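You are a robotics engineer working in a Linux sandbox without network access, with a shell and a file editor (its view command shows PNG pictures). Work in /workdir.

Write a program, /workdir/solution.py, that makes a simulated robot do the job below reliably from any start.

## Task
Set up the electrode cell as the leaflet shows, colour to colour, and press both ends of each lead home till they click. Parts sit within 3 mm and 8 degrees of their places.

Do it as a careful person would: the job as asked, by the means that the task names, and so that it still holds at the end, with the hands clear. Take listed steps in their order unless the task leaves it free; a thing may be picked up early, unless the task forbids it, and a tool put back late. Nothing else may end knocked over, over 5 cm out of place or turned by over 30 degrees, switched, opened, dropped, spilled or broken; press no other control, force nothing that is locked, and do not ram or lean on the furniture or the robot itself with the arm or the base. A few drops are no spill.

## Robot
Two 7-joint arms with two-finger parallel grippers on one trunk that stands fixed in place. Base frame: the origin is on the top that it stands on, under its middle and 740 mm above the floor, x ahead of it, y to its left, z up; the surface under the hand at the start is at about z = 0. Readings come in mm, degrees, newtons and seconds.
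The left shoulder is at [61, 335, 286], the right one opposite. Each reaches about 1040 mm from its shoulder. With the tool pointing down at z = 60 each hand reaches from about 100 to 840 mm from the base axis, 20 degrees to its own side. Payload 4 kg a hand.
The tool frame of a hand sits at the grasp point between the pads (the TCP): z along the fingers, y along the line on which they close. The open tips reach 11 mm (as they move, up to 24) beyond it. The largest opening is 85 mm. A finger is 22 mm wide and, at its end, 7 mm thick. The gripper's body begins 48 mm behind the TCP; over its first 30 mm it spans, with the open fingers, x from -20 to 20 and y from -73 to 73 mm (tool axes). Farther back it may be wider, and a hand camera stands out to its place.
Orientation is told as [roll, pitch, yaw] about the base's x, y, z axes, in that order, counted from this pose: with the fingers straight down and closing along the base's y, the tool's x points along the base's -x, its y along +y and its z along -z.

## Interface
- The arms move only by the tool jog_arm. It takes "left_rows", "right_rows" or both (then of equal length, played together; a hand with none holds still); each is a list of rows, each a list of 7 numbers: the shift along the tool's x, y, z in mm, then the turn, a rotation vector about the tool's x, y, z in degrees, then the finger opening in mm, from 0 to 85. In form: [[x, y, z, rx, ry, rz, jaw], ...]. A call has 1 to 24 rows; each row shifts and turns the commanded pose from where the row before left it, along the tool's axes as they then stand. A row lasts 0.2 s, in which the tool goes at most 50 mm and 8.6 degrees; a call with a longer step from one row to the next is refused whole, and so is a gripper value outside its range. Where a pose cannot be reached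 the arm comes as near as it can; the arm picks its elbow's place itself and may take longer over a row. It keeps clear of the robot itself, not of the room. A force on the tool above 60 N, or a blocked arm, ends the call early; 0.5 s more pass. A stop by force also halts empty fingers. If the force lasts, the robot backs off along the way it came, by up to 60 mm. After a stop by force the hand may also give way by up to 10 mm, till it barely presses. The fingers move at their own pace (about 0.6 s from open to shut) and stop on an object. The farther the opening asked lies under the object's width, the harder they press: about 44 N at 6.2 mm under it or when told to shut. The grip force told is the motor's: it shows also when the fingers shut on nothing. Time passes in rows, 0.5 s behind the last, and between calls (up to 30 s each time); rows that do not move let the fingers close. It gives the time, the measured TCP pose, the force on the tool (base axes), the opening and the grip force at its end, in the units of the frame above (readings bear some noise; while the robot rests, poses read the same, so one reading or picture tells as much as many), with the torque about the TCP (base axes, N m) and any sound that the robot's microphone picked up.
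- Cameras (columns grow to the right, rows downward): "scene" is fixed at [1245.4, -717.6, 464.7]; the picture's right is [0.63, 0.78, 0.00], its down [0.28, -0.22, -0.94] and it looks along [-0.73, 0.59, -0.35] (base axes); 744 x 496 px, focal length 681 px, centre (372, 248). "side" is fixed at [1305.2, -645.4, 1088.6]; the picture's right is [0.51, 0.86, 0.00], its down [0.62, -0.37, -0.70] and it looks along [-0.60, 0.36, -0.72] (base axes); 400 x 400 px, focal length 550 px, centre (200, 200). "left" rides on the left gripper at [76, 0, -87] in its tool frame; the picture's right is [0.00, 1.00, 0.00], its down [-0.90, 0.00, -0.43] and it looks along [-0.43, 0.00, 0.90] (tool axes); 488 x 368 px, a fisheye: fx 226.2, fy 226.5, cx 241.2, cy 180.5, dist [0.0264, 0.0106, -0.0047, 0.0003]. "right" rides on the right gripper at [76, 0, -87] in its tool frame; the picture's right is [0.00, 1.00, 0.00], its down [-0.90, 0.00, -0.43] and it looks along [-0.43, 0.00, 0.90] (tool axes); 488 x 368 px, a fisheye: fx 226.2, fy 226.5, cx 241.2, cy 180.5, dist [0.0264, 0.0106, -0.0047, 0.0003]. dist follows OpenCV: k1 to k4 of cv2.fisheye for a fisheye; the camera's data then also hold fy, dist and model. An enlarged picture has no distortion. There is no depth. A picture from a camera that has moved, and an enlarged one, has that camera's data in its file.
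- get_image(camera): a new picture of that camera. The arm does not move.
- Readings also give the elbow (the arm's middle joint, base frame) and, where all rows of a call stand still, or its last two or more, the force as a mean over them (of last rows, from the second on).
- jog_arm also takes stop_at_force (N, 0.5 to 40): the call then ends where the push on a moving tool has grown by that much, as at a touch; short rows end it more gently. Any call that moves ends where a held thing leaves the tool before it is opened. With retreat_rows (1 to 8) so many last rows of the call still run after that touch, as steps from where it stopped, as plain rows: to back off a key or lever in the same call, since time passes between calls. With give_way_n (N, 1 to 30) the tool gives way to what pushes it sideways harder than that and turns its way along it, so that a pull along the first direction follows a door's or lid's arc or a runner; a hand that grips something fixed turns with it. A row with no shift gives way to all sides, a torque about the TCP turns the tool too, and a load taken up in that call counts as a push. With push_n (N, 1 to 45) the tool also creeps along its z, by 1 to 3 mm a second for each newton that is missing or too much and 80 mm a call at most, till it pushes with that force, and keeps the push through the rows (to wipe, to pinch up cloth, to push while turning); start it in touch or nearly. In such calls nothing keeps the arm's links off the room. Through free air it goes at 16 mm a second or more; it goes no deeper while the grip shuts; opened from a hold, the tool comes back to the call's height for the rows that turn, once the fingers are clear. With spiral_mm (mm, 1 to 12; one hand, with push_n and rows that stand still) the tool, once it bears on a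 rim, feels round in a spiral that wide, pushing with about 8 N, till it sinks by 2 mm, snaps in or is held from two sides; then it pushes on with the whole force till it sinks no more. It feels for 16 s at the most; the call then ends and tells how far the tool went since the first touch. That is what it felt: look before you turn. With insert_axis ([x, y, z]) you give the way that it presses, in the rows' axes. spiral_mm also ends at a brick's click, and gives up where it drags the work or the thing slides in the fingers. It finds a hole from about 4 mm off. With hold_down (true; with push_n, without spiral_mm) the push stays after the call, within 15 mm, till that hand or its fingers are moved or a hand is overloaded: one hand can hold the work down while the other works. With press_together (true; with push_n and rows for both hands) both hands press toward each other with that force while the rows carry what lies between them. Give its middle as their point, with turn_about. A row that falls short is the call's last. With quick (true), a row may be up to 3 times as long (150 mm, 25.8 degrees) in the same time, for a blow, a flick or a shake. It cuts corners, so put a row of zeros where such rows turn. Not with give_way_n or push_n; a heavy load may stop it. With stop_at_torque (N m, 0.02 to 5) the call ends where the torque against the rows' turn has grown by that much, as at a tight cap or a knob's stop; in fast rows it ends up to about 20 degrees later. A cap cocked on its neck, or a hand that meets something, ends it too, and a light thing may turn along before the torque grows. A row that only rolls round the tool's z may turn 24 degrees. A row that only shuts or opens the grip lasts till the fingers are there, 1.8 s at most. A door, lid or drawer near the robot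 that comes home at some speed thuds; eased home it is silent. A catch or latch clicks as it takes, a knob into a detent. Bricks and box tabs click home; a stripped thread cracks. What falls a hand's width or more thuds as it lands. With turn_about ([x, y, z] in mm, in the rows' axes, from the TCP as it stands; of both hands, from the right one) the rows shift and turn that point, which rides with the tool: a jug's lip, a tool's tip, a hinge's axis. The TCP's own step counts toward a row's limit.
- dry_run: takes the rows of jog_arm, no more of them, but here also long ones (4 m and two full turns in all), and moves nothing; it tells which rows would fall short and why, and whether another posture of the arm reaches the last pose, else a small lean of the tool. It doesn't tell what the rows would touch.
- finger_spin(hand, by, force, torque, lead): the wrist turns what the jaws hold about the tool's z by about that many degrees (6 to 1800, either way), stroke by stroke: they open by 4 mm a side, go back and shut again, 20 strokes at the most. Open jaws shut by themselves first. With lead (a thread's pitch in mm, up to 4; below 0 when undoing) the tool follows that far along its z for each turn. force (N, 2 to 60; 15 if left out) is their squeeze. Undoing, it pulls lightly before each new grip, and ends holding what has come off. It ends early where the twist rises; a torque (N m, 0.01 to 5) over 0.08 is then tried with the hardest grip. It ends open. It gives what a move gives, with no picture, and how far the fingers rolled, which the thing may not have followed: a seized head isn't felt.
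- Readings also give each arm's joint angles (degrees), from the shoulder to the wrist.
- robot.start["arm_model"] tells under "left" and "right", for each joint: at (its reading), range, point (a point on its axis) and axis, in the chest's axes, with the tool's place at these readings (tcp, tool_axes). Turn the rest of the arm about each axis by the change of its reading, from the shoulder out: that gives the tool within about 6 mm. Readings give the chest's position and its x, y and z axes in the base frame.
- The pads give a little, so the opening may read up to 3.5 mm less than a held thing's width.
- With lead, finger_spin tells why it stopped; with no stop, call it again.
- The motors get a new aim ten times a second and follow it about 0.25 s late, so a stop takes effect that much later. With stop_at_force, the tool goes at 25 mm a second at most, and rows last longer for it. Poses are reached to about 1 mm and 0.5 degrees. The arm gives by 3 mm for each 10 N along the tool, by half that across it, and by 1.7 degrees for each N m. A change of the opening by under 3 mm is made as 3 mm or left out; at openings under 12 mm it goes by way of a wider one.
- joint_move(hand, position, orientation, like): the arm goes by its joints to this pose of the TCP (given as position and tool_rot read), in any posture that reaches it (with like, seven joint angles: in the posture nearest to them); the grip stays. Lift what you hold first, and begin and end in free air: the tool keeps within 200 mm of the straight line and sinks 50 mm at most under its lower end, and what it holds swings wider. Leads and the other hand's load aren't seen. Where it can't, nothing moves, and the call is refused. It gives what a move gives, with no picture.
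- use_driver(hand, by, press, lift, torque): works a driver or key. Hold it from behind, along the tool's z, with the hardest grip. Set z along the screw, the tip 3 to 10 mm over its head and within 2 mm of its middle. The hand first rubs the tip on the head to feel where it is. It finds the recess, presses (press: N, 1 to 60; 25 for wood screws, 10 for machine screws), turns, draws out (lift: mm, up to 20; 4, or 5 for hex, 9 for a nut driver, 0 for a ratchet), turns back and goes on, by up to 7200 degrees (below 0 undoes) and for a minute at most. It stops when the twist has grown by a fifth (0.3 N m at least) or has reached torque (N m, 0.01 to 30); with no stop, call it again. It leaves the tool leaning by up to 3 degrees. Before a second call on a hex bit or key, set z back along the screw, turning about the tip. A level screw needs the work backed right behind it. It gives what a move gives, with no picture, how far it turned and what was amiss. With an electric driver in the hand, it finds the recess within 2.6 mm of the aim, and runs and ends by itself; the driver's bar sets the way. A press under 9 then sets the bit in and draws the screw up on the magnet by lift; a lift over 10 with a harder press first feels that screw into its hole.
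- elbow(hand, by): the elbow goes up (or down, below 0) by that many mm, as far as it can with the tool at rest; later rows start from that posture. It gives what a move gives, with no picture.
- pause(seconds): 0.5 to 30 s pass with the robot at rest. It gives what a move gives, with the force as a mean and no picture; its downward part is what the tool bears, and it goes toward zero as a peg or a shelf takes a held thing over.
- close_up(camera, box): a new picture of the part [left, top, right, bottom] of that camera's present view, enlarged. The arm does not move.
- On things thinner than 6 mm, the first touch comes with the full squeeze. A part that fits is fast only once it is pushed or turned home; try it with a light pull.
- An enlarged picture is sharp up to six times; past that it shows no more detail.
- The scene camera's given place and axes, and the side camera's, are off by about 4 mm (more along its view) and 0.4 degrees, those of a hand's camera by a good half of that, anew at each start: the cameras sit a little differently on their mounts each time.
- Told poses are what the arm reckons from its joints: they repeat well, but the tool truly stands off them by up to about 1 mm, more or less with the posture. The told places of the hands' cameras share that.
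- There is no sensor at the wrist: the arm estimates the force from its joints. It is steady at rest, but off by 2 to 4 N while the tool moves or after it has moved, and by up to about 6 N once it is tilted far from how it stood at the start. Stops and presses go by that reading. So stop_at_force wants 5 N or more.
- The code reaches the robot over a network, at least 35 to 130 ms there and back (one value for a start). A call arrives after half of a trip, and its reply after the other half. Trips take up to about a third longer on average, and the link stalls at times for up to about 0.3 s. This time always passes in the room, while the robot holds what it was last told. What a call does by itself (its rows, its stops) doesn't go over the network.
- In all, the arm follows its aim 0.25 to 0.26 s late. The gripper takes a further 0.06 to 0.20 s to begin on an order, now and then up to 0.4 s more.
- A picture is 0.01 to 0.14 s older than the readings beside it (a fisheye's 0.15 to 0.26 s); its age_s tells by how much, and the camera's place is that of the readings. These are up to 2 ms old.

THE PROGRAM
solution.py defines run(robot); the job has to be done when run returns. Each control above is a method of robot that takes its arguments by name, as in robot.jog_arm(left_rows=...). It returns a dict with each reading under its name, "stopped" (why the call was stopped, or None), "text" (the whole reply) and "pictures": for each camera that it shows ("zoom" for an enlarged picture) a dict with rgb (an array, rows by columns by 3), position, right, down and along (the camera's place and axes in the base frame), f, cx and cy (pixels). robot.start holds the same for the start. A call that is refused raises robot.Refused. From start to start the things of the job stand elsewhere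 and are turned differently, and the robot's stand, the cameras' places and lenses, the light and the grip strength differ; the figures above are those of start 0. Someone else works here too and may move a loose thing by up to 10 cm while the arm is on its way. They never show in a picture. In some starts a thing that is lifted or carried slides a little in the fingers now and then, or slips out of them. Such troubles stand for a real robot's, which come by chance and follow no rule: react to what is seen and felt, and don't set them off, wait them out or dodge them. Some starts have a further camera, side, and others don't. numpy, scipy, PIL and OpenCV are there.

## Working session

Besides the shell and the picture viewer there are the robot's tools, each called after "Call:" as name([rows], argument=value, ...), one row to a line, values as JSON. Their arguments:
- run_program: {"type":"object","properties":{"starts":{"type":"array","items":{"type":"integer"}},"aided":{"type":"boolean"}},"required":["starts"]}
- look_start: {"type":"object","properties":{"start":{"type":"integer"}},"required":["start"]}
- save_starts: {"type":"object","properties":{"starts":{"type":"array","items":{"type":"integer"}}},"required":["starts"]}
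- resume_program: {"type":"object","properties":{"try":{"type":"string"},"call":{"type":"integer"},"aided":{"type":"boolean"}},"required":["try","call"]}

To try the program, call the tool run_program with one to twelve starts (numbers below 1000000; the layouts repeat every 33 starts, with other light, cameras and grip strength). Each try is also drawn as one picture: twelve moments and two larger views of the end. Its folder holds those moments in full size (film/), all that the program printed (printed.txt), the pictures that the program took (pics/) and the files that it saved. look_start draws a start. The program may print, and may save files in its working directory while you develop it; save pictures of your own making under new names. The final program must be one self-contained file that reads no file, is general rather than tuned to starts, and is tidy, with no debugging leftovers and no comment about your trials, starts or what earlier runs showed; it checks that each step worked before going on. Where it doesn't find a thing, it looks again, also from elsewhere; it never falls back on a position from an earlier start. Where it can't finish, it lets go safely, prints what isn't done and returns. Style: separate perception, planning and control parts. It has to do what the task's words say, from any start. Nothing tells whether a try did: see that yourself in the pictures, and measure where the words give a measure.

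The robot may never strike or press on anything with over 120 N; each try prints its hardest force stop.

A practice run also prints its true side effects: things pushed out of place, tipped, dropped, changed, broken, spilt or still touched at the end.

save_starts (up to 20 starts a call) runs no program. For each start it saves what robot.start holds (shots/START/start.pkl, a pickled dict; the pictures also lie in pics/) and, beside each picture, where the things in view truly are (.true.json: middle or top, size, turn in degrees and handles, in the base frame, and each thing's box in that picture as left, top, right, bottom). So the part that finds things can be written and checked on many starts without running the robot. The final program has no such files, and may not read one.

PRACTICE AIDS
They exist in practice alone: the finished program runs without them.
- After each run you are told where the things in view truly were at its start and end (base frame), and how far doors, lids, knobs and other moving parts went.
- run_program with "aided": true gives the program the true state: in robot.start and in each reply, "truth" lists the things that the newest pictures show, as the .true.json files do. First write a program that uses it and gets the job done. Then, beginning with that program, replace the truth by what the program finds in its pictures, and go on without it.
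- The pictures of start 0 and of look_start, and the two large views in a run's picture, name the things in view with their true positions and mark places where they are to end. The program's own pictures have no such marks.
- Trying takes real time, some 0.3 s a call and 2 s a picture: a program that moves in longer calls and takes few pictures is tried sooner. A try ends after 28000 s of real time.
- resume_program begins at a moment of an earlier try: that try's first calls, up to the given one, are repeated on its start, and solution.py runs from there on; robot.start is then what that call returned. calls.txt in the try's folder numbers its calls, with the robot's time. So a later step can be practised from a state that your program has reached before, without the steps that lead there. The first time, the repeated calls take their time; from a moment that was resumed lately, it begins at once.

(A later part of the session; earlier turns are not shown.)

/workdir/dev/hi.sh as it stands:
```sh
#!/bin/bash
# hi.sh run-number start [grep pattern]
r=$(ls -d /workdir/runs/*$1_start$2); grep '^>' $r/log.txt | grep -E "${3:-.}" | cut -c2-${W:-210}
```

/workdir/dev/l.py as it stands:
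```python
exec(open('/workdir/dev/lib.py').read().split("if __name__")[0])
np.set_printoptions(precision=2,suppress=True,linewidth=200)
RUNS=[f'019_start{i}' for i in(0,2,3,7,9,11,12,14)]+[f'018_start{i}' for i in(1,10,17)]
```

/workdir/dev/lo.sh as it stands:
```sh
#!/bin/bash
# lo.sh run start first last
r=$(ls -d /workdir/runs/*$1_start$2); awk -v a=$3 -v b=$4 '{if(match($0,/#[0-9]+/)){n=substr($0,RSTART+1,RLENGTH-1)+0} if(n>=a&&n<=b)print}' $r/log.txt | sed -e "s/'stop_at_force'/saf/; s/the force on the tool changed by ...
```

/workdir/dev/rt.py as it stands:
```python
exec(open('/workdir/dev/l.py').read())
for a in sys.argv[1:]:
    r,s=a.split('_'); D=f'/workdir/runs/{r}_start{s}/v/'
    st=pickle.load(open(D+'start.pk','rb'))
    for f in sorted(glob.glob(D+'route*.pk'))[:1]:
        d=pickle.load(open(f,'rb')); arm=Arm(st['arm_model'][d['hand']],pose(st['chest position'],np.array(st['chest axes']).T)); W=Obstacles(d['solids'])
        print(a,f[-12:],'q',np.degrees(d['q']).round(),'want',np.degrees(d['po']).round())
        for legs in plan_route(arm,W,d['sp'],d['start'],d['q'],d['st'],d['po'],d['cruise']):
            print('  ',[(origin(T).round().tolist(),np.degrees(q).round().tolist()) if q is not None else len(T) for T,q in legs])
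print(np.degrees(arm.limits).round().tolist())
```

View /tmp/v.png

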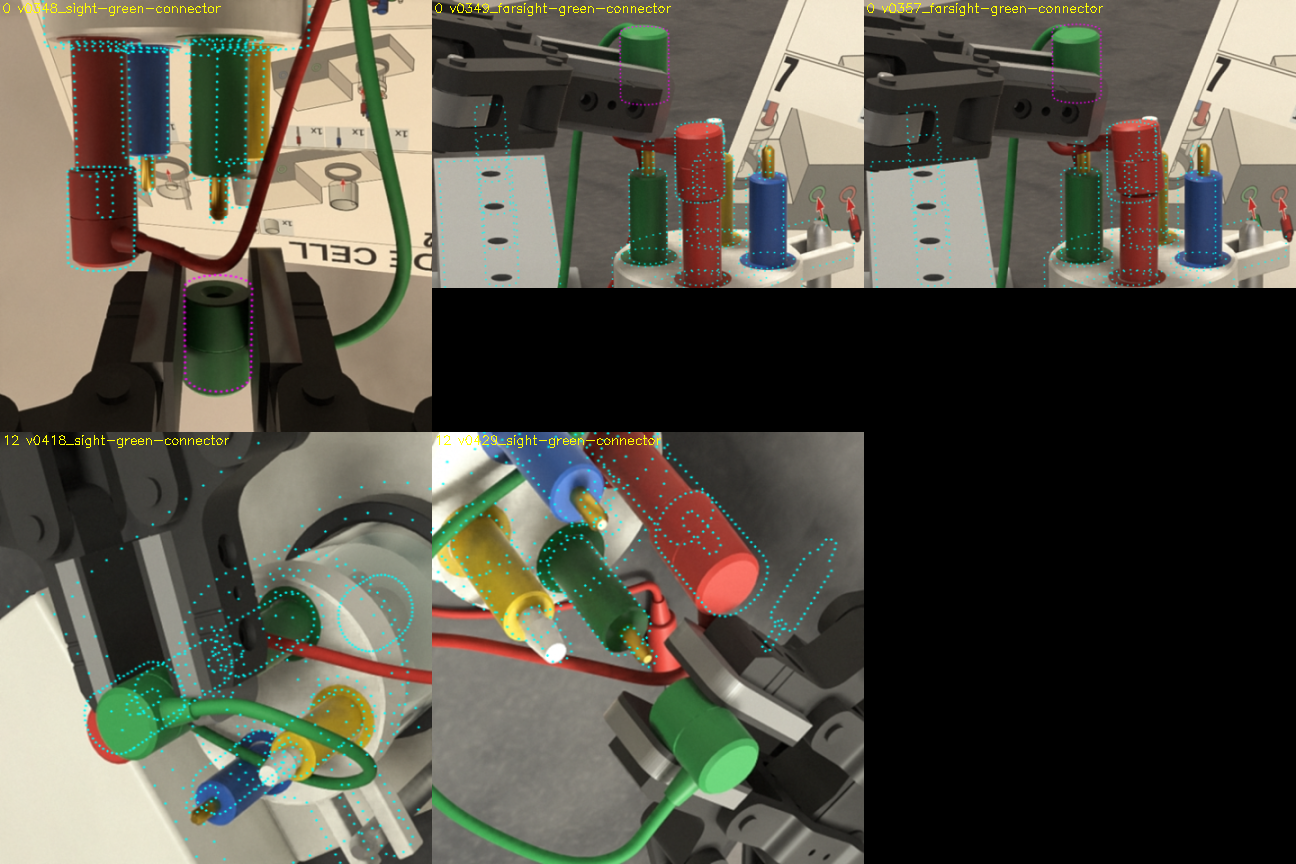

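```bash
cd /workdir; for s in 0 2 3 8 12 13 14 19; do echo "== $s"; W=150 dev/hi.sh 032 $s | awk '/find_sockets/{f=1} f' | grep -E 'sight moved|press |insert|attempt|press_home' | sed -e 's/true#[0-9]* //' | cut -c1-130; done | head -150
```

```text
== 0
   sight moved [-2.6  0.6 -1.9] 2deg
     press [ 0.4 -0.   0.2] 4.9:0 3.4:0 1.9:1 0.8:2 -0.1:3
     press [ 0.1 -0.   0.7] 12.8:6 9.7:3 9.4:5 8.8:7 8.3:10 7.7:11 7.2:13 6.7:15 2.8:15!
 #622 insert green plug = True 
#625 attempt green plug  cpu4
   sight moved [-2.  -0.3  0.4] 0deg
     press [-0.7  0.  -1. ] 4.7:0 3.3:-1 1.8:-2 0.5:-2 0.3:-0 -0.8:0
     press [-0.5  0.  -1. ] 11.8:5 9.1:6 8.6:8 8.1:10 7.6:11 7.1:14 6.6:15 6.0:16/4 2.4:13/4!
 #711 insert red plug = True 
#714 attempt red plug  cpu7
   sight moved [ 2.5 -0.4 -0.6] 1deg
     press [ 0.  -0.   0.4] 5.2:0 3.8:1 1.9:1 0.9:2 -0.3:3
     press [ 0.2 -0.  -0.4] 9.6:3 9.2:5 8.8:7 8.1:9 7.7:11 7.3:13 6.9:15 6.4:16 2.6:13!
 #771 insert blue plug = True 
#774 attempt blue plug  
== 2
   sight moved [ 0.4 -1.5  0. ] 1deg
     press [-0.3 -0.   0.1] 5.5:0 3.8:1 2.5:-0 1.1:-1 0.5:0 -0.5:1
     press [-0.6 -0.  -1.1] 13.5:2 12.6:4 9.6:4 9.2:6 8.7:8 8.2:10 7.7:11 7.2:13/4 3.0:10!
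 #568 insert green plug = True 
#571 attempt green plug  
   sight moved [ 1.   0.6 -0. ] 0deg
     press [0.8 0.  0.3] 4.6:0 2.9:-1 1.4:-1 1.0:1 0.9:2 -0.1:3
     press [ 0.3  0.  -0.3] 9.7:18 8.1:17/4 6.7:18 5.1:19 4.7:20 1.7:19 0.7:21/5 0.2:21/4 -2.1:20
 #658 insert red plug TROUBLE the red plug doesn't go in [650, -232, 48] y4 t93
   sight moved [0.5 0.6 0.8] 0deg
     press [-0.5 -0.  -0. ] 4.9:0 3.6:1 2.1:2 0.6:1 -0.7:1
     press [-0.3 -0.   0.4] 11.7:1 9.6:1 7.5:1 6.4:2 6.3:5 5.4:5 2.8:5 1.9:6 -1.3:6
 #687 insert red plug TROUBLE the red plug doesn't go in [650, -230, 48] y4 t93
   sight moved [0.  0.5 1.6] 0deg
     press [-0.3 -0.   0.7] 5.7:0 4.2:1 2.5:1 1.1:1 -0.3:1
     press [-0.3 -0.  -0.1] 6.2:13 6.2:15 6.1:18 6.0:19/4 5.9:21 4.8:21 3.3:21 1.3:21 -0.5:21/4
 #724 insert red plug TROUBLE the red plug doesn't go in [650, -239, 48] y15 t105
#724 attempt red plug TROUBLE the red plug doesn't go in [650, -239, 48] y15 t105
   sight moved [1.3 0.5 1.4] 0deg
     press [-0.2 -0.  -0.4] 4.8:0 3.3:0 2.3:1 2.2:3 1.0:3 0.5:3 0.1:4 -0.8:5
     press [-0.3 -0.   0.1] 13.7:5 10.8:6 10.4:7 10.3:8 9.8:10/4 9.0:11/5 8.5:14/4 8.2:15 4.1:11!
 #799 insert red plug = True 
#802 attempt red plug  
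   sight moved [-1.6  0.3  0.9] 3deg
     press [ 0.   0.  -0.1] 5.4:0 3.7:-1 2.5:-1 1.8:-0 0.8:1 0.0:2 -1.0:3
     press [0.4 0.  0.2] 8.7:9 8.4:11 8.0:12 7.4:13 7.1:15 5.8:16 3.8:17 1.4:17 -0.4:17
 EXC RuntimeError('dev limit') ['insert:2092', '__exit__:162', 'holding:1921', 'go:1502', 'follow:1490', 'jog:1483', 'call:2328']
== 3
   sight moved [ 1.2 -0.  -0.7] 5deg
     press [ 0.3 -0.   0.3] 5.0:0 3.8:-0 1.8:1 1.4:4 0.1:6 -0.5:7
     press [-0.4  0.   0.9] 13.0:7/4 10.5:5 10.0:9 9.7:11/4 9.3:13/5 8.3:16/5 8.0:19/5 5.1:13 3.4:17!
 #818 insert green plug = True 
#821 attempt green plug  cpu5
   sight moved [ 0.1 -0.7  1.8] 3deg
     press [-1.4  0.   0.1] 5.4:0 3.6:0 2.0:-1 1.1:0 -0.3:2
     press [-0.4  0.  -0.2] 14.2:2 13.2:4 12.8:6 9.6:5 9.2:7 8.9:9 8.2:13 7.7:15 3.3:10!
 EXC RuntimeError('dev limit') ['insert:2092', '__exit__:162', 'holding:1921', 'go:1502', 'follow:1490', 'jog:1483', 'call:2328']
== 8
   sight moved [-0.1  0.6 -0.2] 0deg
     press [-0.6 -0.   0.3] 4.7:0 3.0:0 2.4:2 1.2:5 0.3:5 -0.1:6
     press [-0.4 -0.   0.2] 14.4:6 11.5:4 10.5:6 10.2:8 9.8:10 8.9:14 8.5:17 4.3:13!
 #816 insert green plug = True 
#819 attempt green plug  cpu5
   sight moved [ 1.1  0.3 -0.4] 0deg
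     press [ 0.1 -0.   0.1] 4.7:0 3.0:0 2.3:2 1.1:3 0.2:5 -0.3:4
     press [ 0.5 -0.   0.6] 14.2:4 11.1:2 10.7:3 9.8:7/4 9.3:10/4 8.7:14/5 8.2:16/5 4.0:13/4!
 #874 insert red plug = True 
#877 attempt red plug  
   sight moved [ 0.8 -0.3  1.6] 4deg
 EXC RuntimeError('dev limit') ['insert:2092', '__enter__:141', 'holding:1921', 'go:1502', 'follow:1490', 'jog:1483', 'call:2328']
== 12
   sight moved [ 3.4 -0.3  0.6] 0deg
     press [-0.6 -0.  -0. ] 5.1:0 2.9:0 1.5:1 0.6:3 0.1:4 -0.4:5
     press [-0.3 -0.  -0.2] 13.0:7 10.1:5 9.6:8 9.3:10 8.9:12 8.3:13 7.8:15 7.7:17 3.6:15!
 #731 insert green plug = True 
#734 attempt green plug  
   sight moved [ 2.1 -0.1  0. ] 0deg
     press [ 0.6  0.  -0.3] 4.6:0 3.9:1 3.8:2 3.8:4 3.7:6 3.6:8
     press [0.2 0.  0.9] 4.7:0 3.6:1 3.6:3 3.6:4 3.4:6
     press [-0.4 -0.  -0.4] 4.7:0 3.7:1 3.3:3 3.2:6 3.0:7
     press [-0.2 -0.  -0.3] 4.5:0 4.3:3 4.2:5 4.1:7
     press [0.5 0.  0. ] 5.6:0 4.0:0 3.9:2 3.9:4 3.8:5 3.8:7
     press [0.4 0.  0.6] 5.4:0 3.9:-1 2.7:-1 1.9:0 1.1:2 0.8:3 0.3:5/4 0.1:6
     press [-0.6 -0.   0.4] 11.1:15/5 11.0:18 10.9:20/5 10.9:23/4 10.7:24/4 9.8:26 8.4:27 4.6:25 0.4:20!
 #843 insert red plug = True 
#846 attempt red plug  
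== 13
   sight moved [-1.3  0.   0.1] 2deg
     press [ 0.7 -0.  -1.2] 5.0:0 4.0:1 3.5:2 3.2:4/4 1.3:4 0.5:6 0.0:7/5
     press [-0.5  0.   0.4] 14.5:7/5 11.5:7 11.1:8 10.8:10 10.2:13 9.7:13 9.3:15 5.0:13!
 #716 insert green plug = True 
#719 attempt green plug  cpu7
   sight moved [ 0.7 -0.1  0.4] 2deg
     press [ 0.4 -0.  -0.3] 5.2:0 4.4:1 2.9:1 2.2:1 1.7:3 1.3:4 0.9:6/5
     press [-0.8  0.  -0.1] 11.7:13/5 11.3:14/6 10.3:16 10.1:18/5 9.1:18/4 7.3:20/7 5.9:21/6 4.3:20/5 -3.9:12/6!
 #788 insert red plug = True 
#791 attempt red plug  cpu5
   sight moved [-0.4 -0.5  0.1] 0deg
     press [-0.4  0.   0.4] 5.5:0 5.5:3 5.4:4 5.3:6 5.3:8
     press [ 0.8 -0.  -0.3] 6.0:0 5.8:2 5.7:4 5.7:5 5.6:7
     press [ 0.3 -0.   1. ] 5.0:0 5.1:2 5.1:4 5.0:5 4.9:7
     press [-0.1  0.   0.2] 5.8:0 5.7:1 5.8:4 5.8:5 5.7:7
     press [-0.4  0.  -0.7] 5.7:0 5.6:1 5.5:3 5.5:4 5.4:6 5.2:8
     press [-0.6  0.  -0.7] 4.7:0 4.0:2 3.4:3 2.5:3 1.4:5 1.1:6/4 0.9:6
     press [-0.8  0.  -0.1] 15.4:6 15.1:7 12.4:7 12.3:9/4 12.0:11/5 11.5:11/5 6.0:8/11 -0.8:-2
 #888 insert blue plug TROUBLE the blue plug doesn't go in [693, -197, 45] y-20 t98
#888 attempt blue plug TROUBLE the blue plug has slipped out [693, -197, 45] y-20 t98
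#889 attempt blue plug TROUBLE the arm was stopped on its way [692, -198, 47] y-9 t93
     press [ 0.2 -0.  -0.1] 12.0:14 11.0:15 9.2:17 8.4:18 5.9:17 4.5:18 3.2:18 1.8:20/5 -1.1:16
 #931 press_home blue plug = True 
#934 attempt blue plug  
#985 attempt yellow electrode TROUBLE the yellow electrode isn't found [492, -104, 107] y-40 t0
== 14
   sight moved [-0.   0.6  0.3] 0deg
     press [-0.2  0.   0.8] 4.5:0 2.9:0 1.5:-1 0.9:-1 0.5:-0 -0.7:-0/4
     press [ 0.2 -0.  -0.8] 12.3:2/4 12.0:4 8.6:2 8.2:5 7.6:6 7.1:8 6.6:11 6.1:14 1.9:10!
 #800 insert green plug = True 
#803 attempt green plug  cpu5
   sight moved [ 1.7 -0.1 -1.4] 2deg
     press [ 0.8 -0.   1. ] 4.9:0 3.4:-0 2.0:1 0.7:2 -0.3:2
     press [-0.2  0.   0.5] 12.7:5/5 11.9:6/5 8.9:6 8.4:7/5 8.1:10/5 7.6:11/5 7.2:13 6.8:15 2.4:10!
 #859 insert red plug = True 
#862 attempt red plug  cpu3
   sight moved [ 0.5 -0.   1.1] 0deg
     press [ 0.3 -0.   0.2] 5.0:0 3.9:-2 2.6:-2 1.8:0 1.7:3 1.6:5 1.6:6 1.6:8
     press [ 0.5 -0.   1.2] 5.5:0 3.7:-0 2.4:-0 1.5:3 1.4:4 1.4:6
 EXC RuntimeError('dev limit') ['insert:2092', '__exit__:162', 'holding:1921', 'go:1502', 'follow:1490', 'jog:1483', 'call:2328']
== 19
   sight moved [ 0.7  0.3 -0.4] 0deg
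     press [0.4 0.  0.4] 5.2:0 3.6:-0 2.2:-1 0.7:1 -0.1:1
     press [ 0.4  0.  -0.5] 12.4:4 9.3:6 8.8:7 8.5:9 8.0:10 7.3:13 6.8:15 6.6:16 2.4:11!
 #649 insert green plug = True 
#652 attempt green plug  
   sight moved [ 0.2 -0.7  0.5] 0deg
     press [-0.6 -0.  -0.7] 5.0:0 3.5:0 2.3:-1 1.0:1 -0.1:3
     press [-0.4 -0.  -0.5] 12.6:6 11.8:8 9.4:6/5 9.1:7 8.4:9 7.9:11 7.4:13 6.8:14 2.4:13!
 #708 insert red plug = True 
#711 attempt red plug  
   sight moved [-1.2 -0.4  0.7] 5deg
     press [-0.   0.  -0.5] 4.8:0 3.2:1 1.8:3 0.9:4 0.1:5 -0.4:5
     press [ 0.2  0.  -0.2] 12.9:9 9.8:7 9.3:10/4 9.1:11 8.6:12 7.8:13 6.3:15/6 5.2:16/5 0.1:13!
 #769 insert blue plug = True 
#772 attempt blue plug  cpu3
```

```bash
cd /workdir; W=175 dev/lo.sh 032 13 878 935 | grep -v -E 'share|ends' | sed -e 's/\[-*[0-9]*, -*[0-9]*, -*[0-9]*\] F/F/' | head -70; W=175 dev/lo.sh 032 2 636 660 | grep -v -E 'share|ends' | head -40
```

```text
  #878 t1289.4 r1 [690.3, -211.9, 71.0] F [-4.5, -7.3, 0.0] o 10.6  
  #879 t1290.2 r1 [690.4, -209.2, 71.4] F [-1.8, -7.5, 1.7] o 10.6  
  #880 t1291.0 r1 [690.4, -209.1, 71.5] F [-3.1, -8.8, 3.0] o 10.6  
  #881 t1291.8 r1 [690.4, -208.8, 71.7] F [-3.9, -10.6, 3.7] o 10.3  
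  #882 t1292.7 r1 [690.2, -208.3, 72.1] F [-4.0, -11.3, 4.1] o 10.3  
  #883 t1293.5 r1 [690.4, -202.8, 76.3] F [-6.6, -7.9, 8.7] o 1.5  
  #884 t1294.6 r1 [692.5, -196.0, 77.7] F [-2.0, 1.5, 1.4] o 2.7  ['STOP 1 (right hand): the held thing left the tool; the commanded pose is now the measured one']
>     press [-0.8  0.  -0.1] 15.4:6 15.1:7 12.4:7 12.3:9/4 12.0:11/5 11.5:11/5 6.0:8/11 -0.8:-2
  #886 t1298.5 r8 [690.4, -233.1, 68.6] F [-1.5, -0.1, 0.3] o 0.0  
  #887 t1299.8 l3 [602.8, -68.1, 134.2] F [-0.7, 0.6, 0.8] o 0.0  
  #888 t1303.6 l15 [300.9, 269.6, 500.8] F [1.2, -0.2, 1.0] o 0.0  
>  #888 park   
> #888 insert blue plug TROUBLE the blue plug doesn't go in true#888 [693, -197, 45] y-20 t98
>#888 attempt blue plug TROUBLE the blue plug has slipped out true#888 [693, -197, 45] y-20 t98
  #889 t1304.8 r10 [690.5, -231.0, 143.9] F [-0.8, 1.0, -1.2] o 1.9  ['STOP 3 (right hand): the held thing left the tool; the commanded pose is now the measured on
> #889 find_sockets  TROUBLE the arm was stopped on its way 
>#889 attempt blue plug TROUBLE the arm was stopped on its way true#889 [692, -198, 47] y-9 t93
  #890 t1307.8 r8 [650.9, -239.0, 203.7] F [-0.7, 1.3, -0.6] o 1.9  
> #892 find_sockets   
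  #893 t1311.8 r9 [669.3, -203.0, 151.4] F [-2.4, 2.0, 0.1] o 1.9  
  #896 t1316.7 r11 [651.6, -169.7, 143.8] F [-0.3, 2.8, 0.2] o 1.9  
> #898 check blue plug = True [ 691.6 -190.9   48.3]z[-0.02, -1.0, -0.0]y-0.9  true#898 [692, -198, 47] y-9 t93 
  #899 t1318.9 r1 [651.7, -169.7, 143.9] F [-0.3, 2.6, 0.1] o 17.9  
  #900 t1324.4 r24 [683.8, -211.6, 202.8] F [-0.1, 1.2, 1.6] o 17.9  
  #901 t1326.5 r7 [690.9, -221.3, 125.2] F [1.2, 2.7, -1.0] o 17.9  
  #902 t1327.3 l1 [300.9, 269.6, 500.7] F [1.1, -0.3, 1.0] o 0.0  
  #903 t1331.3 l15 [603.8, -66.7, 140.3] F [0.1, 1.3, 0.1] o 0.0  
  #904 t1335.0 l15 [609.8, -71.9, 110.9] F [-0.6, 2.4, 3.1] o 0.0 {saf: 6.0} ["STOP 15 (left hand): the force on the tool changed by as much as was asked; the c
  #905 t1336.0 l2 [611.3, -72.9, 110.5] F [-7.4, 7.8, 16.9] o 0.0 {'push_n': 25, 'hold_down': True} 
>  #905 hold_down   
  #906 t1337.5 r5 [690.8, -221.0, 101.0] F [-0.1, 1.9, 0.1] o 17.9 {saf: 6.0} 
  #907 t1338.9 r4 [691.3, -221.7, 85.2] F [-0.2, -1.5, -1.6] o 17.9 {saf: 6.0} 
  #908 t1341.3 r9 [691.6, -220.6, 64.7] F [-0.5, 1.3, 0.7] o 17.9 {saf: 6.0} 
  #909 t1342.3 r1 [691.3, -220.5, 64.6] F [-0.4, 1.3, 0.7] o 12.2  
  #910 t1343.1 r1 [691.7, -220.4, 64.8] F [-1.3, -1.3, 0.4] o 11.8  
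  #911 t1343.9 r1 [691.6, -219.3, 64.7] F [-0.8, -2.3, 0.0] o 11.8  
  #912 t1344.7 r1 [691.6, -219.2, 64.8] F [-0.8, -3.3, 0.2] o 11.8  
  #913 t1345.5 r1 [691.7, -219.2, 64.9] F [-1.3, -6.4, 0.3] o 11.8  
  #914 t1346.3 r1 [691.8, -219.1, 64.8] F [-1.6, -7.9, 1.5] o 11.8  
  #915 t1347.1 r1 [692.1, -218.7, 64.7] F [-2.9, -10.7, -0.5] o 11.8  
  #916 t1347.9 r1 [692.2, -218.3, 64.8] F [-3.5, -11.7, 0.3] o 12.2  
  #917 t1348.8 r1 [692.3, -216.9, 64.5] F [-2.9, -13.0, 0.3] o 12.2  
  #918 t1349.6 r1 [692.4, -215.9, 64.4] F [-3.4, -13.7, 0.5] o 12.2  
  #919 t1350.3 r1 [692.5, -214.1, 64.7] F [-3.1, -15.4, 0.8] o 12.2  
  #920 t1351.1 r1 [692.6, -213.3, 64.6] F [-3.6, -16.6, 0.2] o 12.2  
  #921 t1352.0 r1 [692.3, -210.8, 64.7] F [-3.2, -16.1, -0.1] o 12.2  
  #922 t1352.8 r1 [692.2, -209.4, 64.7] F [-3.8, -17.0, 0.2] o 12.2  
  #923 t1353.5 r1 [692.2, -208.1, 64.7] F [-2.9, -17.1, 0.7] o 12.2  
  #924 t1354.3 r1 [692.4, -206.7, 64.5] F [-5.2, -18.3, 1.0] o 12.2  
  #925 t1355.1 r1 [692.0, -203.8, 64.2] F [-4.1, -14.7, 1.1] o 12.2  
>     press [ 0.2 -0.  -0.1] 12.0:14 11.0:15 9.2:17 8.4:18 5.9:17 4.5:18 3.2:18 1.8:20/5 -1.1:16
  #927 t1357.6 r4 [691.9, -200.7, 64.4] F [0.3, 5.1, -1.1] o 11.8  
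  #928 t1359.5 r1 [691.8, -200.7, 64.7] F [-1.7, 1.3, -0.6] o 17.5  
  #929 t1361.5 r7 [691.9, -204.0, 125.6] F [-0.6, -0.3, 0.4] o 17.5  
  #930 t1362.8 l3 [605.1, -67.7, 134.6] F [0.0, 1.9, -0.2] o 0.0  
  #931 t1366.6 l15 [297.8, 269.0, 499.7] F [2.0, -0.6, 1.5] o 0.0  
>  #931 park   
> #931 press_home blue plug = True 
  #932 t1371.0 r19 [670.5, -239.0, 141.7] F [-1.8, 0.8, 0.7] o 17.5  
> #934 check blue plug = True [ 692.5 -192.3   48.3]z[-0.0, -1.0, -0.0]y-0.2 d[ 1.  -1.4 -0. ] true#934 [692, -190, 48] y-3 t91 
>#934 attempt blue plug  
  #935 t1377.0 r20 [471.9, -104.9, 226.9] F [0.8, 1.6, 0.1] o 17.5  
  #636 t965.0 r1 [651.9, -211.8, 69.2] [5, 0, 90] F [-2.8, -3.8, 0.7] o 11.9  
  #637 t965.7 r1 [652.0, -210.8, 69.1] [5, 0, 90] F [-2.4, -4.7, 1.2] o 11.9  
>     press [0.8 0.  0.3] 4.6:0 2.9:-1 1.4:-1 1.0:1 0.9:2 -0.1:3
  #638 t966.5 r1 [651.6, -210.1, 69.3] [5, 0, 90] F [-2.0, -5.2, 1.5] o 11.9  
  #639 t967.3 r1 [651.7, -209.8, 69.2] [5, 0, 90] F [-2.7, -7.0, 2.9] o 11.9  
  #640 t968.0 r1 [651.8, -209.0, 69.3] [5, 1, 90] F [-2.6, -8.8, 4.4] o 11.9  
  #641 t968.8 r1 [651.7, -206.5, 69.3] [5, 1, 90] F [-0.5, -8.4, 0.4] o 11.9  
  #642 t969.5 r1 [651.6, -206.4, 69.4] [5, 1, 90] F [-1.1, -11.3, 1.2] o 11.9  
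  #643 t970.3 r1 [651.6, -206.4, 69.4] [5, 1, 90] F [-1.4, -12.8, 1.4] o 11.9  
  #644 t971.1 r1 [651.6, -206.3, 69.5] [5, 1, 90] F [-0.7, -14.9, 1.4] o 11.9  
  #645 t971.8 r1 [651.7, -206.2, 69.6] [5, 1, 90] F [-2.3, -17.5, 2.2] o 11.9  
  #646 t972.6 r1 [651.7, -206.1, 69.7] [5, 2, 90] F [-1.7, -19.7, 2.2] o 11.9  
  #647 t973.3 r1 [651.7, -204.5, 69.0] [5, 2, 90] F [-2.6, -19.1, 3.0] o 11.9  
  #648 t974.1 r1 [651.8, -203.1, 68.8] [5, 2, 90] F [-1.6, -19.9, 3.1] o 11.9  
  #649 t974.9 r1 [651.8, -201.5, 68.4] [5, 2, 90] F [-2.0, -20.3, 2.7] o 11.9  
  #650 t975.6 r1 [651.7, -201.1, 68.7] [5, 2, 89] F [-1.9, -21.7, 1.1] o 11.9  
  #651 t976.4 r1 [651.4, -198.1, 68.0] [5, 2, 89] F [-1.6, -20.4, 1.5] o 11.9  
  #652 t977.1 r1 [651.8, -197.1, 68.0] [5, 2, 89] F [-3.1, -22.3, 3.1] o 11.9  
  #653 t977.9 r1 [651.4, -196.6, 68.0] [5, 2, 89] F [-2.5, -22.9, 3.0] o 11.9  
  #654 t978.7 r1 [651.7, -194.3, 67.8] [5, 2, 89] F [-2.6, -22.2, 1.0] o 11.9  
>     press [ 0.3  0.  -0.3] 9.7:18 8.1:17/4 6.7:18 5.1:19 4.7:20 1.7:19 0.7:21/5 0.2:21/4 -2.1:20
  #656 t982.7 r12 [651.5, -230.7, 69.7] [5, 0, 90] F [0.5, 0.5, 0.0] o 11.9  
  #657 t984.0 l3 [608.1, -65.4, 133.2] [0, -15, -90] F [1.8, -1.0, -0.5] o 0.0  
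  #658 t987.6 l15 [296.5, 269.6, 499.5] [0, 0, -120] F [1.3, -1.2, 1.1] o 0.0  
>  #658 park   
> #658 insert red plug TROUBLE the red plug doesn't go in true#658 [650, -232, 48] y4 t93
  #659 t990.0 r9 [652.2, -229.2, 69.6] [5, 0, 90] F [0.1, 0.7, 1.2] o 11.9  
```

```bash
cd /workdir; for s in 0 2 3 5 8 10 12 13 14 19 33; do echo "== $s"; W=150 dev/hi.sh 032 $s | awk '/find_sockets/{f=1} !f' | grep -E 'sight moved|press |insert .* conn|attempt .* conn.*TROU|press_home' | sed -e 's/true#[0-9]* //; s/ connector//g; s/sight moved//; s/ *press \[[^]]*\]/ |/' | awk '/insert|attempt/{print $0; next} {n=split($0,a," "); if(a[1]=="|") printf "|%s %s ", a[n-1],a[n]; else printf "%s ", $0}' | cut -c1-330; done
```

```text
== 0
    [-0.8  1.2 -1.9] 2deg err [0.1 0.5] true tilt 1 believed 2 |0.2:5 -0.3:6 |7.2:12 3.9:10!  #292 insert red = True 
    [-1.1 -0.  -0.8] 3deg err [-0.4  0.7] true tilt 2 believed 4  #353 insert green TROUBLE something is in the hand's way [441, -132, 172] y152 t2
    [ 0.8 -1.3 -2.2] 0deg err [-1.  -0.1] true tilt 1 believed 1  #360 insert green TROUBLE something is in the hand's way [441, -132, 173] y152 t1
    [-0.1 -1.  -0.4] 0deg err [0.6 0. ] true tilt 2 believed 1  #367 insert green TROUBLE something is in the hand's way [440, -129, 172] y151 t1
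#368 attempt green TROUBLE something is in the hand's way [440, -129, 172] y151 t1
    [ 0.2  0.4 -2.3] 2deg err [-0.9 -0.4] true tilt 2 believed 3 |0.3:1 -1.1:1 |7.1:7 3.6:5!  #440 insert green = True 
#464 attempt blue TROUBLE the arm was stopped on its way [934, -65, 8] y178 t90
    [-2.5  0.8  1.2] 3deg err [0.1 0.8] true tilt 4 believed 3 |0.6:4 -0.1:5 |8.1:11 4.7:4!  #550 insert blue = True 
== 2
    [ 0.7  0.7 -1.8] 0deg err [ 0.2 -1.6] true tilt 1 believed 1 |0.2:3 -1.1:4 |7.7:12 4.2:8!  #311 insert green = True 
    [0.1 0.7 1.2] 2deg err [-0.3  0.6] true tilt 1 believed 2 |0.4:5 -1.1:6 |7.9:13 3.9:9!  #419 insert red = True 
    [-1.7  0.1  0.9] 1deg err [-0.2 -1.3] true tilt 1 believed 1 |1.2:4 0.1:6 |8.9:9 5.1:6!  #497 insert blue = True 
== 3
#376 attempt blue TROUBLE something is under the fingers [548, -265, 10] y-107 t90
    [-0.5  0.3  0.2] 2deg err [ 0.  -0.4] true tilt 1 believed 2 |0.2:3 -0.5:4 |7.6:9 4.0:9!  #458 insert blue = True 
    [-0.9 -2.   1.3] 4deg err [ 0.4 -1.2] true tilt 5 believed 4 |0.6:3 -0.1:4 |7.3:13 3.9:11!  #598 insert red = True 
    [-2.8 -0.4  0.6] 0deg err [-0.5 -0.2] true tilt 1 believed 1 |1.6:4 -0.1:5 |7.1:12/5 3.0:8/4!  #712 insert green = True 
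== 5
    [-0.1  0.8  0.3] 1deg err [-0.7  0.3] true tilt 3 believed 1 |0.4:3 -0.4:4 |6.9:12 3.1:8!  #352 insert blue = True 
    [-1.4 -0.8 -0.4] 2deg err [-0.9 -0.2] true tilt 4 believed 1 |0.4:5 -0.4:7 |7.2:14 3.5:11!  #435 insert red = True 
#475 attempt green TROUBLE the green isn't found [762, -203, -734] y-171 t90
#508 attempt green TROUBLE the green isn't found [762, -203, -734] y-171 t90
#553 attempt green TROUBLE the green isn't found [762, -203, -734] y-171 t90
#598 attempt green TROUBLE the green isn't found [762, -203, -734] y-171 t90
#646 attempt green TROUBLE the green isn't found [762, -203, -734] y-171 t90
#679 attempt green TROUBLE the green isn't found [762, -203, -734] y-171 t90
#712 attempt green TROUBLE the green isn't found [762, -203, -734] y-171 t90
#764 attempt green TROUBLE the green isn't found [762, -203, -734] y-171 t90
== 8
    [0.2 1.  2. ] 6deg err [-0.3  0.8] true tilt 6 believed 6 |0.8:4 0.1:7 |7.6:14 3.8:10!  #319 insert blue = True 
#368 attempt green TROUBLE something is under the fingers [492, 310, 10] y-120 t90
    [-2.5  0.8  2.3] 3deg err [-0.  -0.5] true tilt 2 believed 4 |0.2:5 -1.0:6 |8.5:11 4.9:10!  #457 insert green = True 
    [ 4.5 -0.1  0. ] 19deg err [ 1.9 -2.4] true tilt 1 believed 19     [-4.6 -0.8  0.5] 20deg err [-0.3  0.1] true tilt 20 believed 20     [ 3.9  1.1 -0.1] 18deg err [ 1.5 -2.9] true tilt 1 believed 18  #543 insert red TROUBLE the red has moved in the fingers [532, 136, 174] y59 t1
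    [-2.9 -1.1 -0.5] 20deg err [ 1.  -0.2] true tilt 18 believed 20     [ 3.1  0.9 -0. ] 19deg err [ 1.2 -2.7] true tilt 2 believed 19     [-3.4 -0.7 -0. ] 18deg err [ 0.3 -0.2] true tilt 17 believed 18  #573 insert red TROUBLE the red has moved in the fingers [530, 138, 171] y64 t17
    [-0.5 -0.7  0.1] 2deg err [0.5 0.7] true tilt 3 believed 2 |3.5:5 3.1:7 |2.9:6/4 2.3:9/4 |1.9:2 1.5:8 |2.5:5 1.9:7  #617 insert red TROUBLE the red doesn't go in [533, 135, 171] y60 t3
#618 attempt red TROUBLE the red doesn't go in [533, 135, 172] y60 t3
    [ 0.5 -1.1 -0.6] 2deg err [ 0.5 -1.3] true tilt 3 believed 2 |0.7:3 -0.2:4 |6.6:11 2.8:8!  #715 insert red = True 
== 10
    [-1.3  1.  -0.2] 2deg err [-1.   1.2] true tilt 5 believed 1 |0.2:4 -0.8:4 |8.1:10 4.2:7!  #290 insert red = True 
#402 attempt blue TROUBLE the hand can't get at the blue [627, -268, 8] y125 t90
#518 attempt blue TROUBLE the hand can't get at the blue [646, -351, 9] y130 t90
    [ 0.8 -0.4  0.2] 1deg err [-0.5  0.6] true tilt 1 believed 2  #579 insert green TROUBLE something is in the hand's way [540, -131, 173] y139 t1
    [-0.6 -0.7 -1.4] 5deg err [-0.1  1. ] true tilt 0 believed 5 |4.1:4 4.0:7 |4.3:4 4.1:8 |3.6:5 3.0:6 |4.2:5 4.1:7  #626 insert green TROUBLE the green doesn't go in [540, -132, 173] y138 t0
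    [-0.7  0.6 -0.5] 6deg err [-0.3 -0.4] true tilt 6 believed 6 |2.4:4 2.0:7 |3.2:5 3.0:7 |3.2:3 3.1:7 |0.7:5 -0.1:6 |8.0:13 4.2:9!  #677 insert green = True 
#795 attempt blue TROUBLE the hand can't get at the blue [648, -277, 9] y135 t90
#909 attempt blue TROUBLE the hand can't get at the blue [661, -264, 8] y150 t90
== 12
    [-0.9 -0.5 -2.7] 10deg err [-0.6 -0.4] true tilt 7 believed 11     [-0.6  0.2  0.2] 2deg err [0.  0.3] true tilt 3 believed 3 |0.0:4 -1.3:3 |7.8:9 4.4:7!  #329 insert red = True 
    [-0.3  0.  -2. ] 2deg err [-0.9 -0.3] true tilt 1 believed 2  #403 insert green TROUBLE something is in the hand's way [440, -132, 173] y163 t1
    [ 0.2 -0.4 -0.1] 2deg err [-0.9 -0.4] true tilt 1 believed 2  #421 insert green TROUBLE something is in the hand's way [440, -130, 173] y163 t2
    [0.3 0.1 1.2] 1deg err [-0.3 -0.2] true tilt 4 believed 1  #432 insert green TROUBLE something is in the hand's way [441, -130, 173] y163 t4
#433 attempt green TROUBLE something is in the hand's way [441, -130, 174] y163 t4
    [ 0.8 -0.7 -1.1] 1deg err [-1.1 -0.1] true tilt 0 believed 1  #490 insert green TROUBLE something is in the hand's way [440, -134, 173] y-167 t1
    [-0.1 -0.3 -0.2] 1deg err [-0.   0.4] true tilt 1 believed 2  #498 insert green TROUBLE something is in the hand's way [440, -133, 170] y-168 t1
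    [ 0.1 -0.2 -0. ] 1deg err [-1.  -0.5] true tilt 0 believed 1  #505 insert green TROUBLE something is in the hand's way [441, -133, 172] y-167 t0
#506 attempt green TROUBLE something is in the hand's way [442, -133, 172] y-167 t0
    [-1.5  1.2  2. ] 3deg err [ 0.4 -1.6] true tilt 3 believed 2 |0.4:2 -0.5:3 |8.2:11 4.4:7!  #597 insert blue = True 
    [-0.6 -0.9 -0.8] 1deg err [ 0.2 -0.3] true tilt 1 believed 0 |0.8:3 -0.9:5 |8.8:10 5.1:7!  #658 insert green = True 
== 13
    [-1.4 -2.2 -0.9] 2deg err [-0.6 -0.5] true tilt 1 believed 2 |0.5:3 -0.8:4 |6.8:12 2.7:10!  #401 insert green = True 
    [ 1.2 -0.2  0. ] 2deg err [0.2 0.4] true tilt 3 believed 2 |0.2:2 -0.7:4 |6.8:10 2.7:6!  #455 insert red = True 
    [ 0.1 -0.1 -2.4] 4deg err [-2.8  1.1] true tilt 2 believed 4 |4.7:5 4.6:7 |1.0:5 0.5:7 |9.7:13/4 6.2:10!  #619 insert blue = True 
== 14
    [1.5 0.3 1.3] 4deg err [-0.3  1.3] true tilt 3 believed 4 |2.9:4 2.9:7 |2.9:5 3.1:10 |0.5:2 -0.4:4 |6.9:12 3.6:9!  #351 insert green = True 
#378 attempt blue TROUBLE the blue has slipped out [743, -36, 8] y105 t90
    [-0.5 -1.9 -1.8] 6deg err [-0.5 -0.2] true tilt 7 believed 6 |1.5:2 -0.1:3 |6.6:11 2.8:9!  #453 insert red = True 
#573 attempt blue TROUBLE the fingers don't hold the blue [637, -214, 8] y-112 t90
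    [-0.3  1.1 -1.1] 4deg err [-0.3 -0.8] true tilt 5 believed 4 |0.9:3 -0.6:6 |8.7:14 4.6:10!  #702 insert blue = True 
== 19
    [ 0.6  0.9 -1. ] 1deg err [-1.1  0.3] true tilt 2 believed 0 |0.5:1 -0.8:2 |7.8:11 4.4:8!  #289 insert green = True 
    [0.9 0.3 0.1] 2deg err [-1.3 -0.2] true tilt 3 believed 1 |0.2:-0 -0.5:1 |7.1:9 3.5:7!  #370 insert red = True 
    [ 8.6 -0.4  8.5] 19deg err [ 1.7 -1.8] true tilt 14 believed 20     [ 3.4 -0.6  2.3] 4deg err [ 1.6 -0.9] true tilt 18 believed 5 |4.2:5 3.6:7 |1.0:-1 -0.3:0  #450 insert blue TROUBLE the blue has slipped out [512, -65, 45] y59 t50
#451 attempt blue TROUBLE the blue has slipped out [512, -65, 45] y59 t50
#482 attempt blue TROUBLE the hand finds no way [513, -65, 139] y62 t43
    [ 0.9 -1.  -0.5] 0deg err [-0.9  0. ] true tilt 1 believed 0 |0.2:3 -0.6:4 |6.6:9 2.2:4!  #577 insert blue = True 
== 33
    [-0.4 -0.7  0.8] 4deg err [-1.4 -1.3] true tilt 4 believed 4 |0.6:5 -1.1:6 |7.8:12 4.1:8!  #297 insert red = True 
    [-1.5  0.5 -0.1] 3deg err [-0.6  0.3] true tilt 3 believed 4 |1.1:4 -0.3:4 |8.5:12 4.7:8!  #347 insert green = True 
    [-0.4  1.6 -2.2] 3deg err [ 1.7 -0.1] true tilt 7 believed 4 |1.5:4 -0.1:5 |9.0:12 4.9:9!  #423 insert blue = True 
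#424 attempt blue TROUBLE there is no place to look from [471, -102, 148] y55 t1
#424 attempt blue TROUBLE there is no place to look from [471, -102, 148] y55 t1
#424 attempt blue TROUBLE there is no place to look from [471, -102, 148] y55 t1
#424 attempt blue TROUBLE there is no place to look from [471, -102, 148] y55 t1
#424 attempt blue TROUBLE there is no place to look from [471, -102, 148] y55 t1
#424 attempt blue TROUBLE there is no place to look from [471, -102, 148] y55 t1
#424 attempt blue TROUBLE there is no place to look from [471, -102, 148] y55 t1
#424 attempt blue TROUBLE there is no place to look from [471, -102, 148] y55 t1
```

```bash
cd /workdir; W=200 dev/lo.sh 032 19 451 500 | grep -v -E 'share|ends' | uniq -c | cut -c6- | head -60; grep -c REFUSED runs/032_start*/log.txt | tr '\n' ' '; python dev/rt.py 032_19 032_3
```

```text
 1   #451 t669.6 l1 [300.0, 270.3, 500.0] [0, 0, 120] F [1.4, -0.6, 0.2] o 85.3  
 1 > #451 park   
 1 >#451 attempt blue connector TROUBLE the blue connector has slipped out true#451 [512, -65, 45] y59 t50
 1   #452 t672.9 r14 [443.6, -94.1, 250.0] [15, -9, -119] F [1.7, -0.2, -0.4] o 4.4  
 1   #455 t676.1 r7 [471.1, -100.0, 252.4] [2, -13, -154] F [0.2, -0.5, 0.6] o 4.4  
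 1   #458 t679.0 r6 [465.2, -135.8, 249.4] [-16, -8, -178] F [0.7, 0.3, -0.7] o 4.4  
 1 > #460 check blue connector = False 
 1   #461 t681.1 r2 [433.0, -173.5, 287.5] [-13, -4, -179] F [3.0, 0.7, 0.7] o 4.4  
 1   #464 t684.0 r4 [479.8, -86.3, 203.4] [-8, -6, -179] F [0.9, -1.9, 1.8] o 4.4  
 1   #467 t688.5 r14 [439.0, -51.7, 191.4] [25, -10, -117] F [0.9, -0.6, -0.6] o 4.4  
 1   #470 t692.3 r10 [493.4, -21.0, 200.7] [17, -18, -155] F [1.6, -0.7, -0.1] o 4.4  
 1 > #472 inspect_end blue connector = True [509.7 -67.4  47.1]z[0.44, 0.63, 0.64]y51.2  true#472 [512, -65, 45] y59 t50 
 1 > #472 plan_install blue connector = Plan(inf) 
 1 > #472 plan_fetch blue connector = Plan(6.7 tilt 29 G[-18.5   6.6  12.5] to [ 639.2 -257.6    7.5]z[-0.08, -1.0, 0.0]y175.2) cpu5
 1   #473 t700.8 r1 [493.3, -20.9, 200.6] [17, -18, -155] F [1.6, -0.7, 0.1] o 44.3  
 1   #474 t703.2 r8 [506.7, -57.2, 128.1] [8, -5, -177] F [2.4, -1.5, 0.9] o 44.3  
 1 >   #476 refine blue connector = True [509.7 -67.5  47. ]z[0.45, 0.62, 0.64]y49.8 d[ 0.  -0.1 -0. ] true#476 [512, -65, 45] y59 t50 
 1   #477 t705.8 r5 [505.0, -61.0, 104.0] [8, -5, -177] F [0.4, 0.3, 3.6] o 44.3 {saf: 6.0} 
 1   #478 t707.2 r4 [503.8, -62.0, 88.9] [7, -4, -177] F [-0.3, 0.6, 1.7] o 44.3 {saf: 6.0} 
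 1   #479 t709.5 r9 [502.9, -64.1, 69.7] [8, -4, -177] F [1.7, -0.4, -0.6] o 44.3 {saf: 6.0} 
 1   #480 t710.7 r1 [502.9, -64.0, 70.5] [8, -4, -177] F [0.7, -0.2, 3.6] o 14.7  
 1   #481 t712.8 r8 [503.1, -64.1, 104.9] [8, -4, -177] F [1.4, 0.6, -0.8] o 14.7 {saf: 12} 
 1 >  #481 take blue connector  
 1   #482 t716.3 r12 [503.1, -64.8, 164.1] [8, -4, -177] F [1.6, -0.9, -0.8] o 14.7 {saf: 10} 
 1 >     no route right [502.7 -64.4 164.4] [ 650.9 -274.6   56.1]
 1 >  #482 put_down blue connector TROUBLE the hand finds no way true#482 [513, -65, 139] y62 t43
 1 > #482 fetch blue connector TROUBLE the hand finds no way true#482 [513, -65, 139] y62 t43
 1 >#482 attempt blue connector TROUBLE the hand finds no way true#482 [513, -65, 139] y62 t43
 1   #483 t718.5 r6 [503.5, -65.2, 104.0] [8, -5, -177] F [-0.4, -1.7, -1.7] o 14.7  
 1   #484 t719.5 r2 [503.2, -65.8, 97.7] [8, -5, -177] F [-0.3, -0.7, -0.4] o 14.7 {saf: 6.0} 
 1   #485 t720.2 r1 [502.0, -65.2, 93.8] [8, -5, -177] F [1.6, 0.3, 1.8] o 14.7 {saf: 6.0} 
 1   #486 t723.8 r14 [502.4, -64.7, 70.6] [8, -5, -177] F [1.0, 0.1, 2.8] o 14.7 {saf: 6.0} ["STOP 14 (right hand): the force on the tool changed by as much as was asked; the commanded pose now lies on t
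 1   #487 t724.5 r1 [502.5, -64.7, 70.6] [8, -5, -177] F [1.0, 0.1, 2.6] o 14.7  
 1   #488 t725.7 r1 [502.5, -64.4, 70.6] [8, -4, -177] F [0.7, -1.4, 1.6] o 26.9  
 1   #489 t726.9 r3 [504.0, -61.3, 90.3] [8, -4, -177] F [0.7, -1.9, -3.0] o 26.9  
 1   #490 t727.6 r1 [506.1, -57.6, 120.8] [8, -4, -177] F [0.5, -2.2, -1.2] o 26.9  
 1   #491 t728.6 r1 [506.0, -57.4, 120.3] [8, -4, -177] F [0.4, -0.5, -1.5] o 44.7  
 1 > #491 let_go blue connector  [509.1 -67.5  47. ]z[0.56, 0.15, 0.81]y46.9  true#491 [510, -56, 40] y-4 t85 
 1 >#491 put_down blue connector  
 1   #492 t731.0 r9 [471.5, -112.0, 252.2] [-2, -13, 153] F [1.9, 1.7, -0.1] o 44.7  
 1   #495 t734.9 r11 [450.7, -81.3, 248.8] [16, -8, -152] F [2.3, -2.5, 0.8] o 44.7  
 1   #498 t738.2 r8 [420.1, -103.7, 241.8] [25, -1, -113] F [1.2, -1.7, -2.2] o 44.7  
 1 > #500 check blue connector = False [509.1 -67.5  47. ]z[0.56, 0.15, 0.81]y46.9  true#500 [510, -56, 40] y-4 t85 
runs/032_start0/log.txt:0 runs/032_start10/log.txt:0 runs/032_start12/log.txt:0 runs/032_start13/log.txt:0 runs/032_start14/log.txt:1 runs/032_start16/log.txt:0 runs/032_start19/log.txt:8 runs/032_start2/log.txt:0 runs/032_start3/log.txt:0 runs/032_start33/log.txt:0 runs/032_start5/log.txt:0 runs/032_start8/log.txt:0 032_19 /route482.pk q [ 38.  40.   9.  75.  -1.  72. -28.] want [-18.  65.   0.  59. -42.  81. -65.]
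032_3 /route611.pk q [-22.  43. -28. 100. 102.   8.  31.] want [ 28.  36.   0.  66.  32.  76. -31.]
[[-175.0, 175.0], [-126.0, 126.0], [-175.0, 175.0], [12.0, 145.0], [-175.0, 175.0], [-117.0, 117.0], [-175.0, 175.0]]
```

```bash
cd /workdir; grep -n -B3 -A3 'REFUSED' runs/032_start19/log.txt | cut -c1-170 | sed -n 1,24p; W=170 dev/lo.sh 032 3 606 616 | grep -v share | uniq -c | cut -c6- | head -30; W=210 dev/lo.sh 032 0 460 466 | grep -v share | head -14
```

```text
587-  #547 t827.3 jog_a r8 [629.0, -282.2, 64.9] [-10, 0, 94] F [0.2, -0.5, -2.0] o 14.5 {'stop_at_force': 12} 
588-> #547 take blue connector  
589-  #548 t830.2 jog_a r11 [628.1, -281.9, 280.2] [-10, 0, 94] F [0.5, 0.1, -0.3] o 14.1  
590:> REFUSED joint_move was refused: it found no way there; nothing moved
591:> REFUSED joint_move was refused: it found no way there; nothing moved
592-  #549 t831.8 jog_a r4 [628.5, -282.0, 349.7] [-10, 0, 94] F [1.5, -1.0, -1.4] o 14.1  
593:> REFUSED joint_move was refused: it found no way there; nothing moved
594:> REFUSED joint_move was refused: it found no way there; nothing moved
595-  #550 t833.4 jog_a r4 [627.8, -281.6, 420.0] [-10, 0, 94] F [-1.7, -2.3, -2.9] o 14.1  
596:> REFUSED joint_move was refused: it found no way there; nothing moved
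597->     no route right [ 629.  -281.3  420. ] [ 339.4 -333.5  586. ]
598:> REFUSED joint_move was refused: it found no way there; nothing moved
599-  #551 t835.0 jog_a r4 [628.3, -282.0, 479.4] [-10, 0, 94] F [0.5, -1.9, -0.1] o 14.1  
600:> REFUSED joint_move was refused: it found no way there; nothing moved
601:> REFUSED joint_move was refused: it found no way there; nothing moved
602->     no route right [ 629.  -281.3  480. ] [ 339.4 -333.5  580. ]
603-  #553 t840.8 jog_a r7 [628.7, -282.0, 389.4] [-10, 0, 94] F [0.0, -1.9, 2.5] o 14.1  
604-> #553 lay_out blue connector  
 1   #606 t987.1 r13 [722.3, -237.1, 143.8] [30, 4, -144] F [1.7, 1.6, -1.2] o 44.7  
 1   #609 t993.1 r18 [729.5, -325.1, 139.8] [40, -15, -63] F [1.0, -1.5, -0.9] o 44.7  
 1 >      ends ['green connector']  [0, 162, 0]
 1 > #611 inspect_end green connector = True [ 815.6 -266.3    7. ]z[-0.83, -0.56, -0.06]y-55.8 d[-0.2  3.1 -0.6] true#611 [817, -270, 8] y-57 t90 
 1 > #611 plan_install green connector = Plan(inf) 
 1 > #611 plan_fetch green connector = Plan(inf) 
 1 >     no route right [ 729.5 -325.6  139.6] [ 684.1 -348.9  120.8]
 1 >     no route right [ 729.5 -325.6  139.6] [ 708.6 -318.   137.2]
 1 >     no route right [ 729.5 -325.6  139.6] [ 707.  -353.   139.7]
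 1 >     no route right [ 729.5 -325.6  139.6] [ 715.3 -405.8  133.6]
 1 >     no route right [ 729.5 -325.6  139.6] [ 641.4 -328.8  198.4]
 1 >     no route right [ 729.5 -325.6  139.6] [ 651.5 -324.9  205.7]
 1 >     no route right [ 729.5 -325.6  139.6] [ 652.8 -409.6  199.3]
 1 >     no route right [ 729.5 -325.6  139.6] [ 673.3 -251.3  198.2]
 1 >     no route right [ 729.5 -325.6  139.6] [ 581.7 -268.4  282.9]
 1 >     no route right [ 729.5 -325.6  139.6] [ 590.4 -301.5  296.7]
 1 >     no route right [ 729.5 -325.6  139.6] [ 613.9 -323.5  314.8]
 1 >     no route right [ 729.5 -325.6  139.6] [ 642.7 -202.1  296.6]
 1 >     no route right [ 729.5 -325.6  139.6] [ 684.1 -348.9  120.8]
 1 >     no route right [ 729.5 -325.6  139.6] [ 708.6 -318.   137.2]
 1 >     no route right [ 729.5 -325.6  139.6] [ 707.  -353.   139.7]
 1 >     no route right [ 729.5 -325.6  139.6] [ 715.3 -405.8  133.6]
 1 >     no route right [ 729.5 -325.6  139.6] [ 641.4 -328.8  198.4]
 1 >     no route right [ 729.5 -325.6  139.6] [ 651.5 -324.9  205.7]
 1 >     no route right [ 729.5 -325.6  139.6] [ 652.8 -409.6  199.3]
 1 >     no route right [ 729.5 -325.6  139.6] [ 673.3 -251.3  198.2]
 1 >     no route right [ 729.5 -325.6  139.6] [ 581.7 -268.4  282.9]
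 1 >     no route right [ 729.5 -325.6  139.6] [ 590.4 -301.5  296.7]
 1 >     no route right [ 729.5 -325.6  139.6] [ 613.9 -323.5  314.8]
 1 >     no route right [ 729.5 -325.6  139.6] [ 642.7 -202.1  296.6]
  #460 t736.8 r4 [901.4, -64.4, 41.5] [0, 48, -167] F [1.5, -0.7, 0.5] o 30.1 {saf: 6.0} 
  #461 t739.3 r9 [915.6, -59.9, 25.2] [0, 48, -167] F [0.7, -1.1, -0.3] o 30.1 {saf: 6.0} 
  #462 t740.3 r1 [915.9, -59.7, 25.5] [0, 48, -167] F [-0.2, -1.7, -0.9] o 21.1  
  #463 t743.1 r7 [915.9, -60.1, 59.9] [0, 48, -167] F [2.5, -0.5, -1.8] o 21.1 {saf: 12} 
>  #463 take blue connector  
  #464 t744.7 r17 [912.9, -63.3, 199.4] [0, 48, -166] F [1.5, 0.9, 0.5] o 5.9  ['STOP 5 (right hand): the held thing left the tool; the commanded pose is now the measured one']
>  #464 put_down blue connector TROUBLE the arm was stopped on its way true#464 [934, -65, 8] y178 t90
> #464 fetch blue connector TROUBLE the arm was stopped on its way true#464 [934, -65, 8] y178 t90
>#464 attempt blue connector TROUBLE the arm was stopped on its way true#464 [934, -65, 8] y178 t90
  #465 t748.0 r13 [429.5, -81.7, 241.6] [26, 1, -146] F [1.6, -1.2, -3.7] o 5.9  
```

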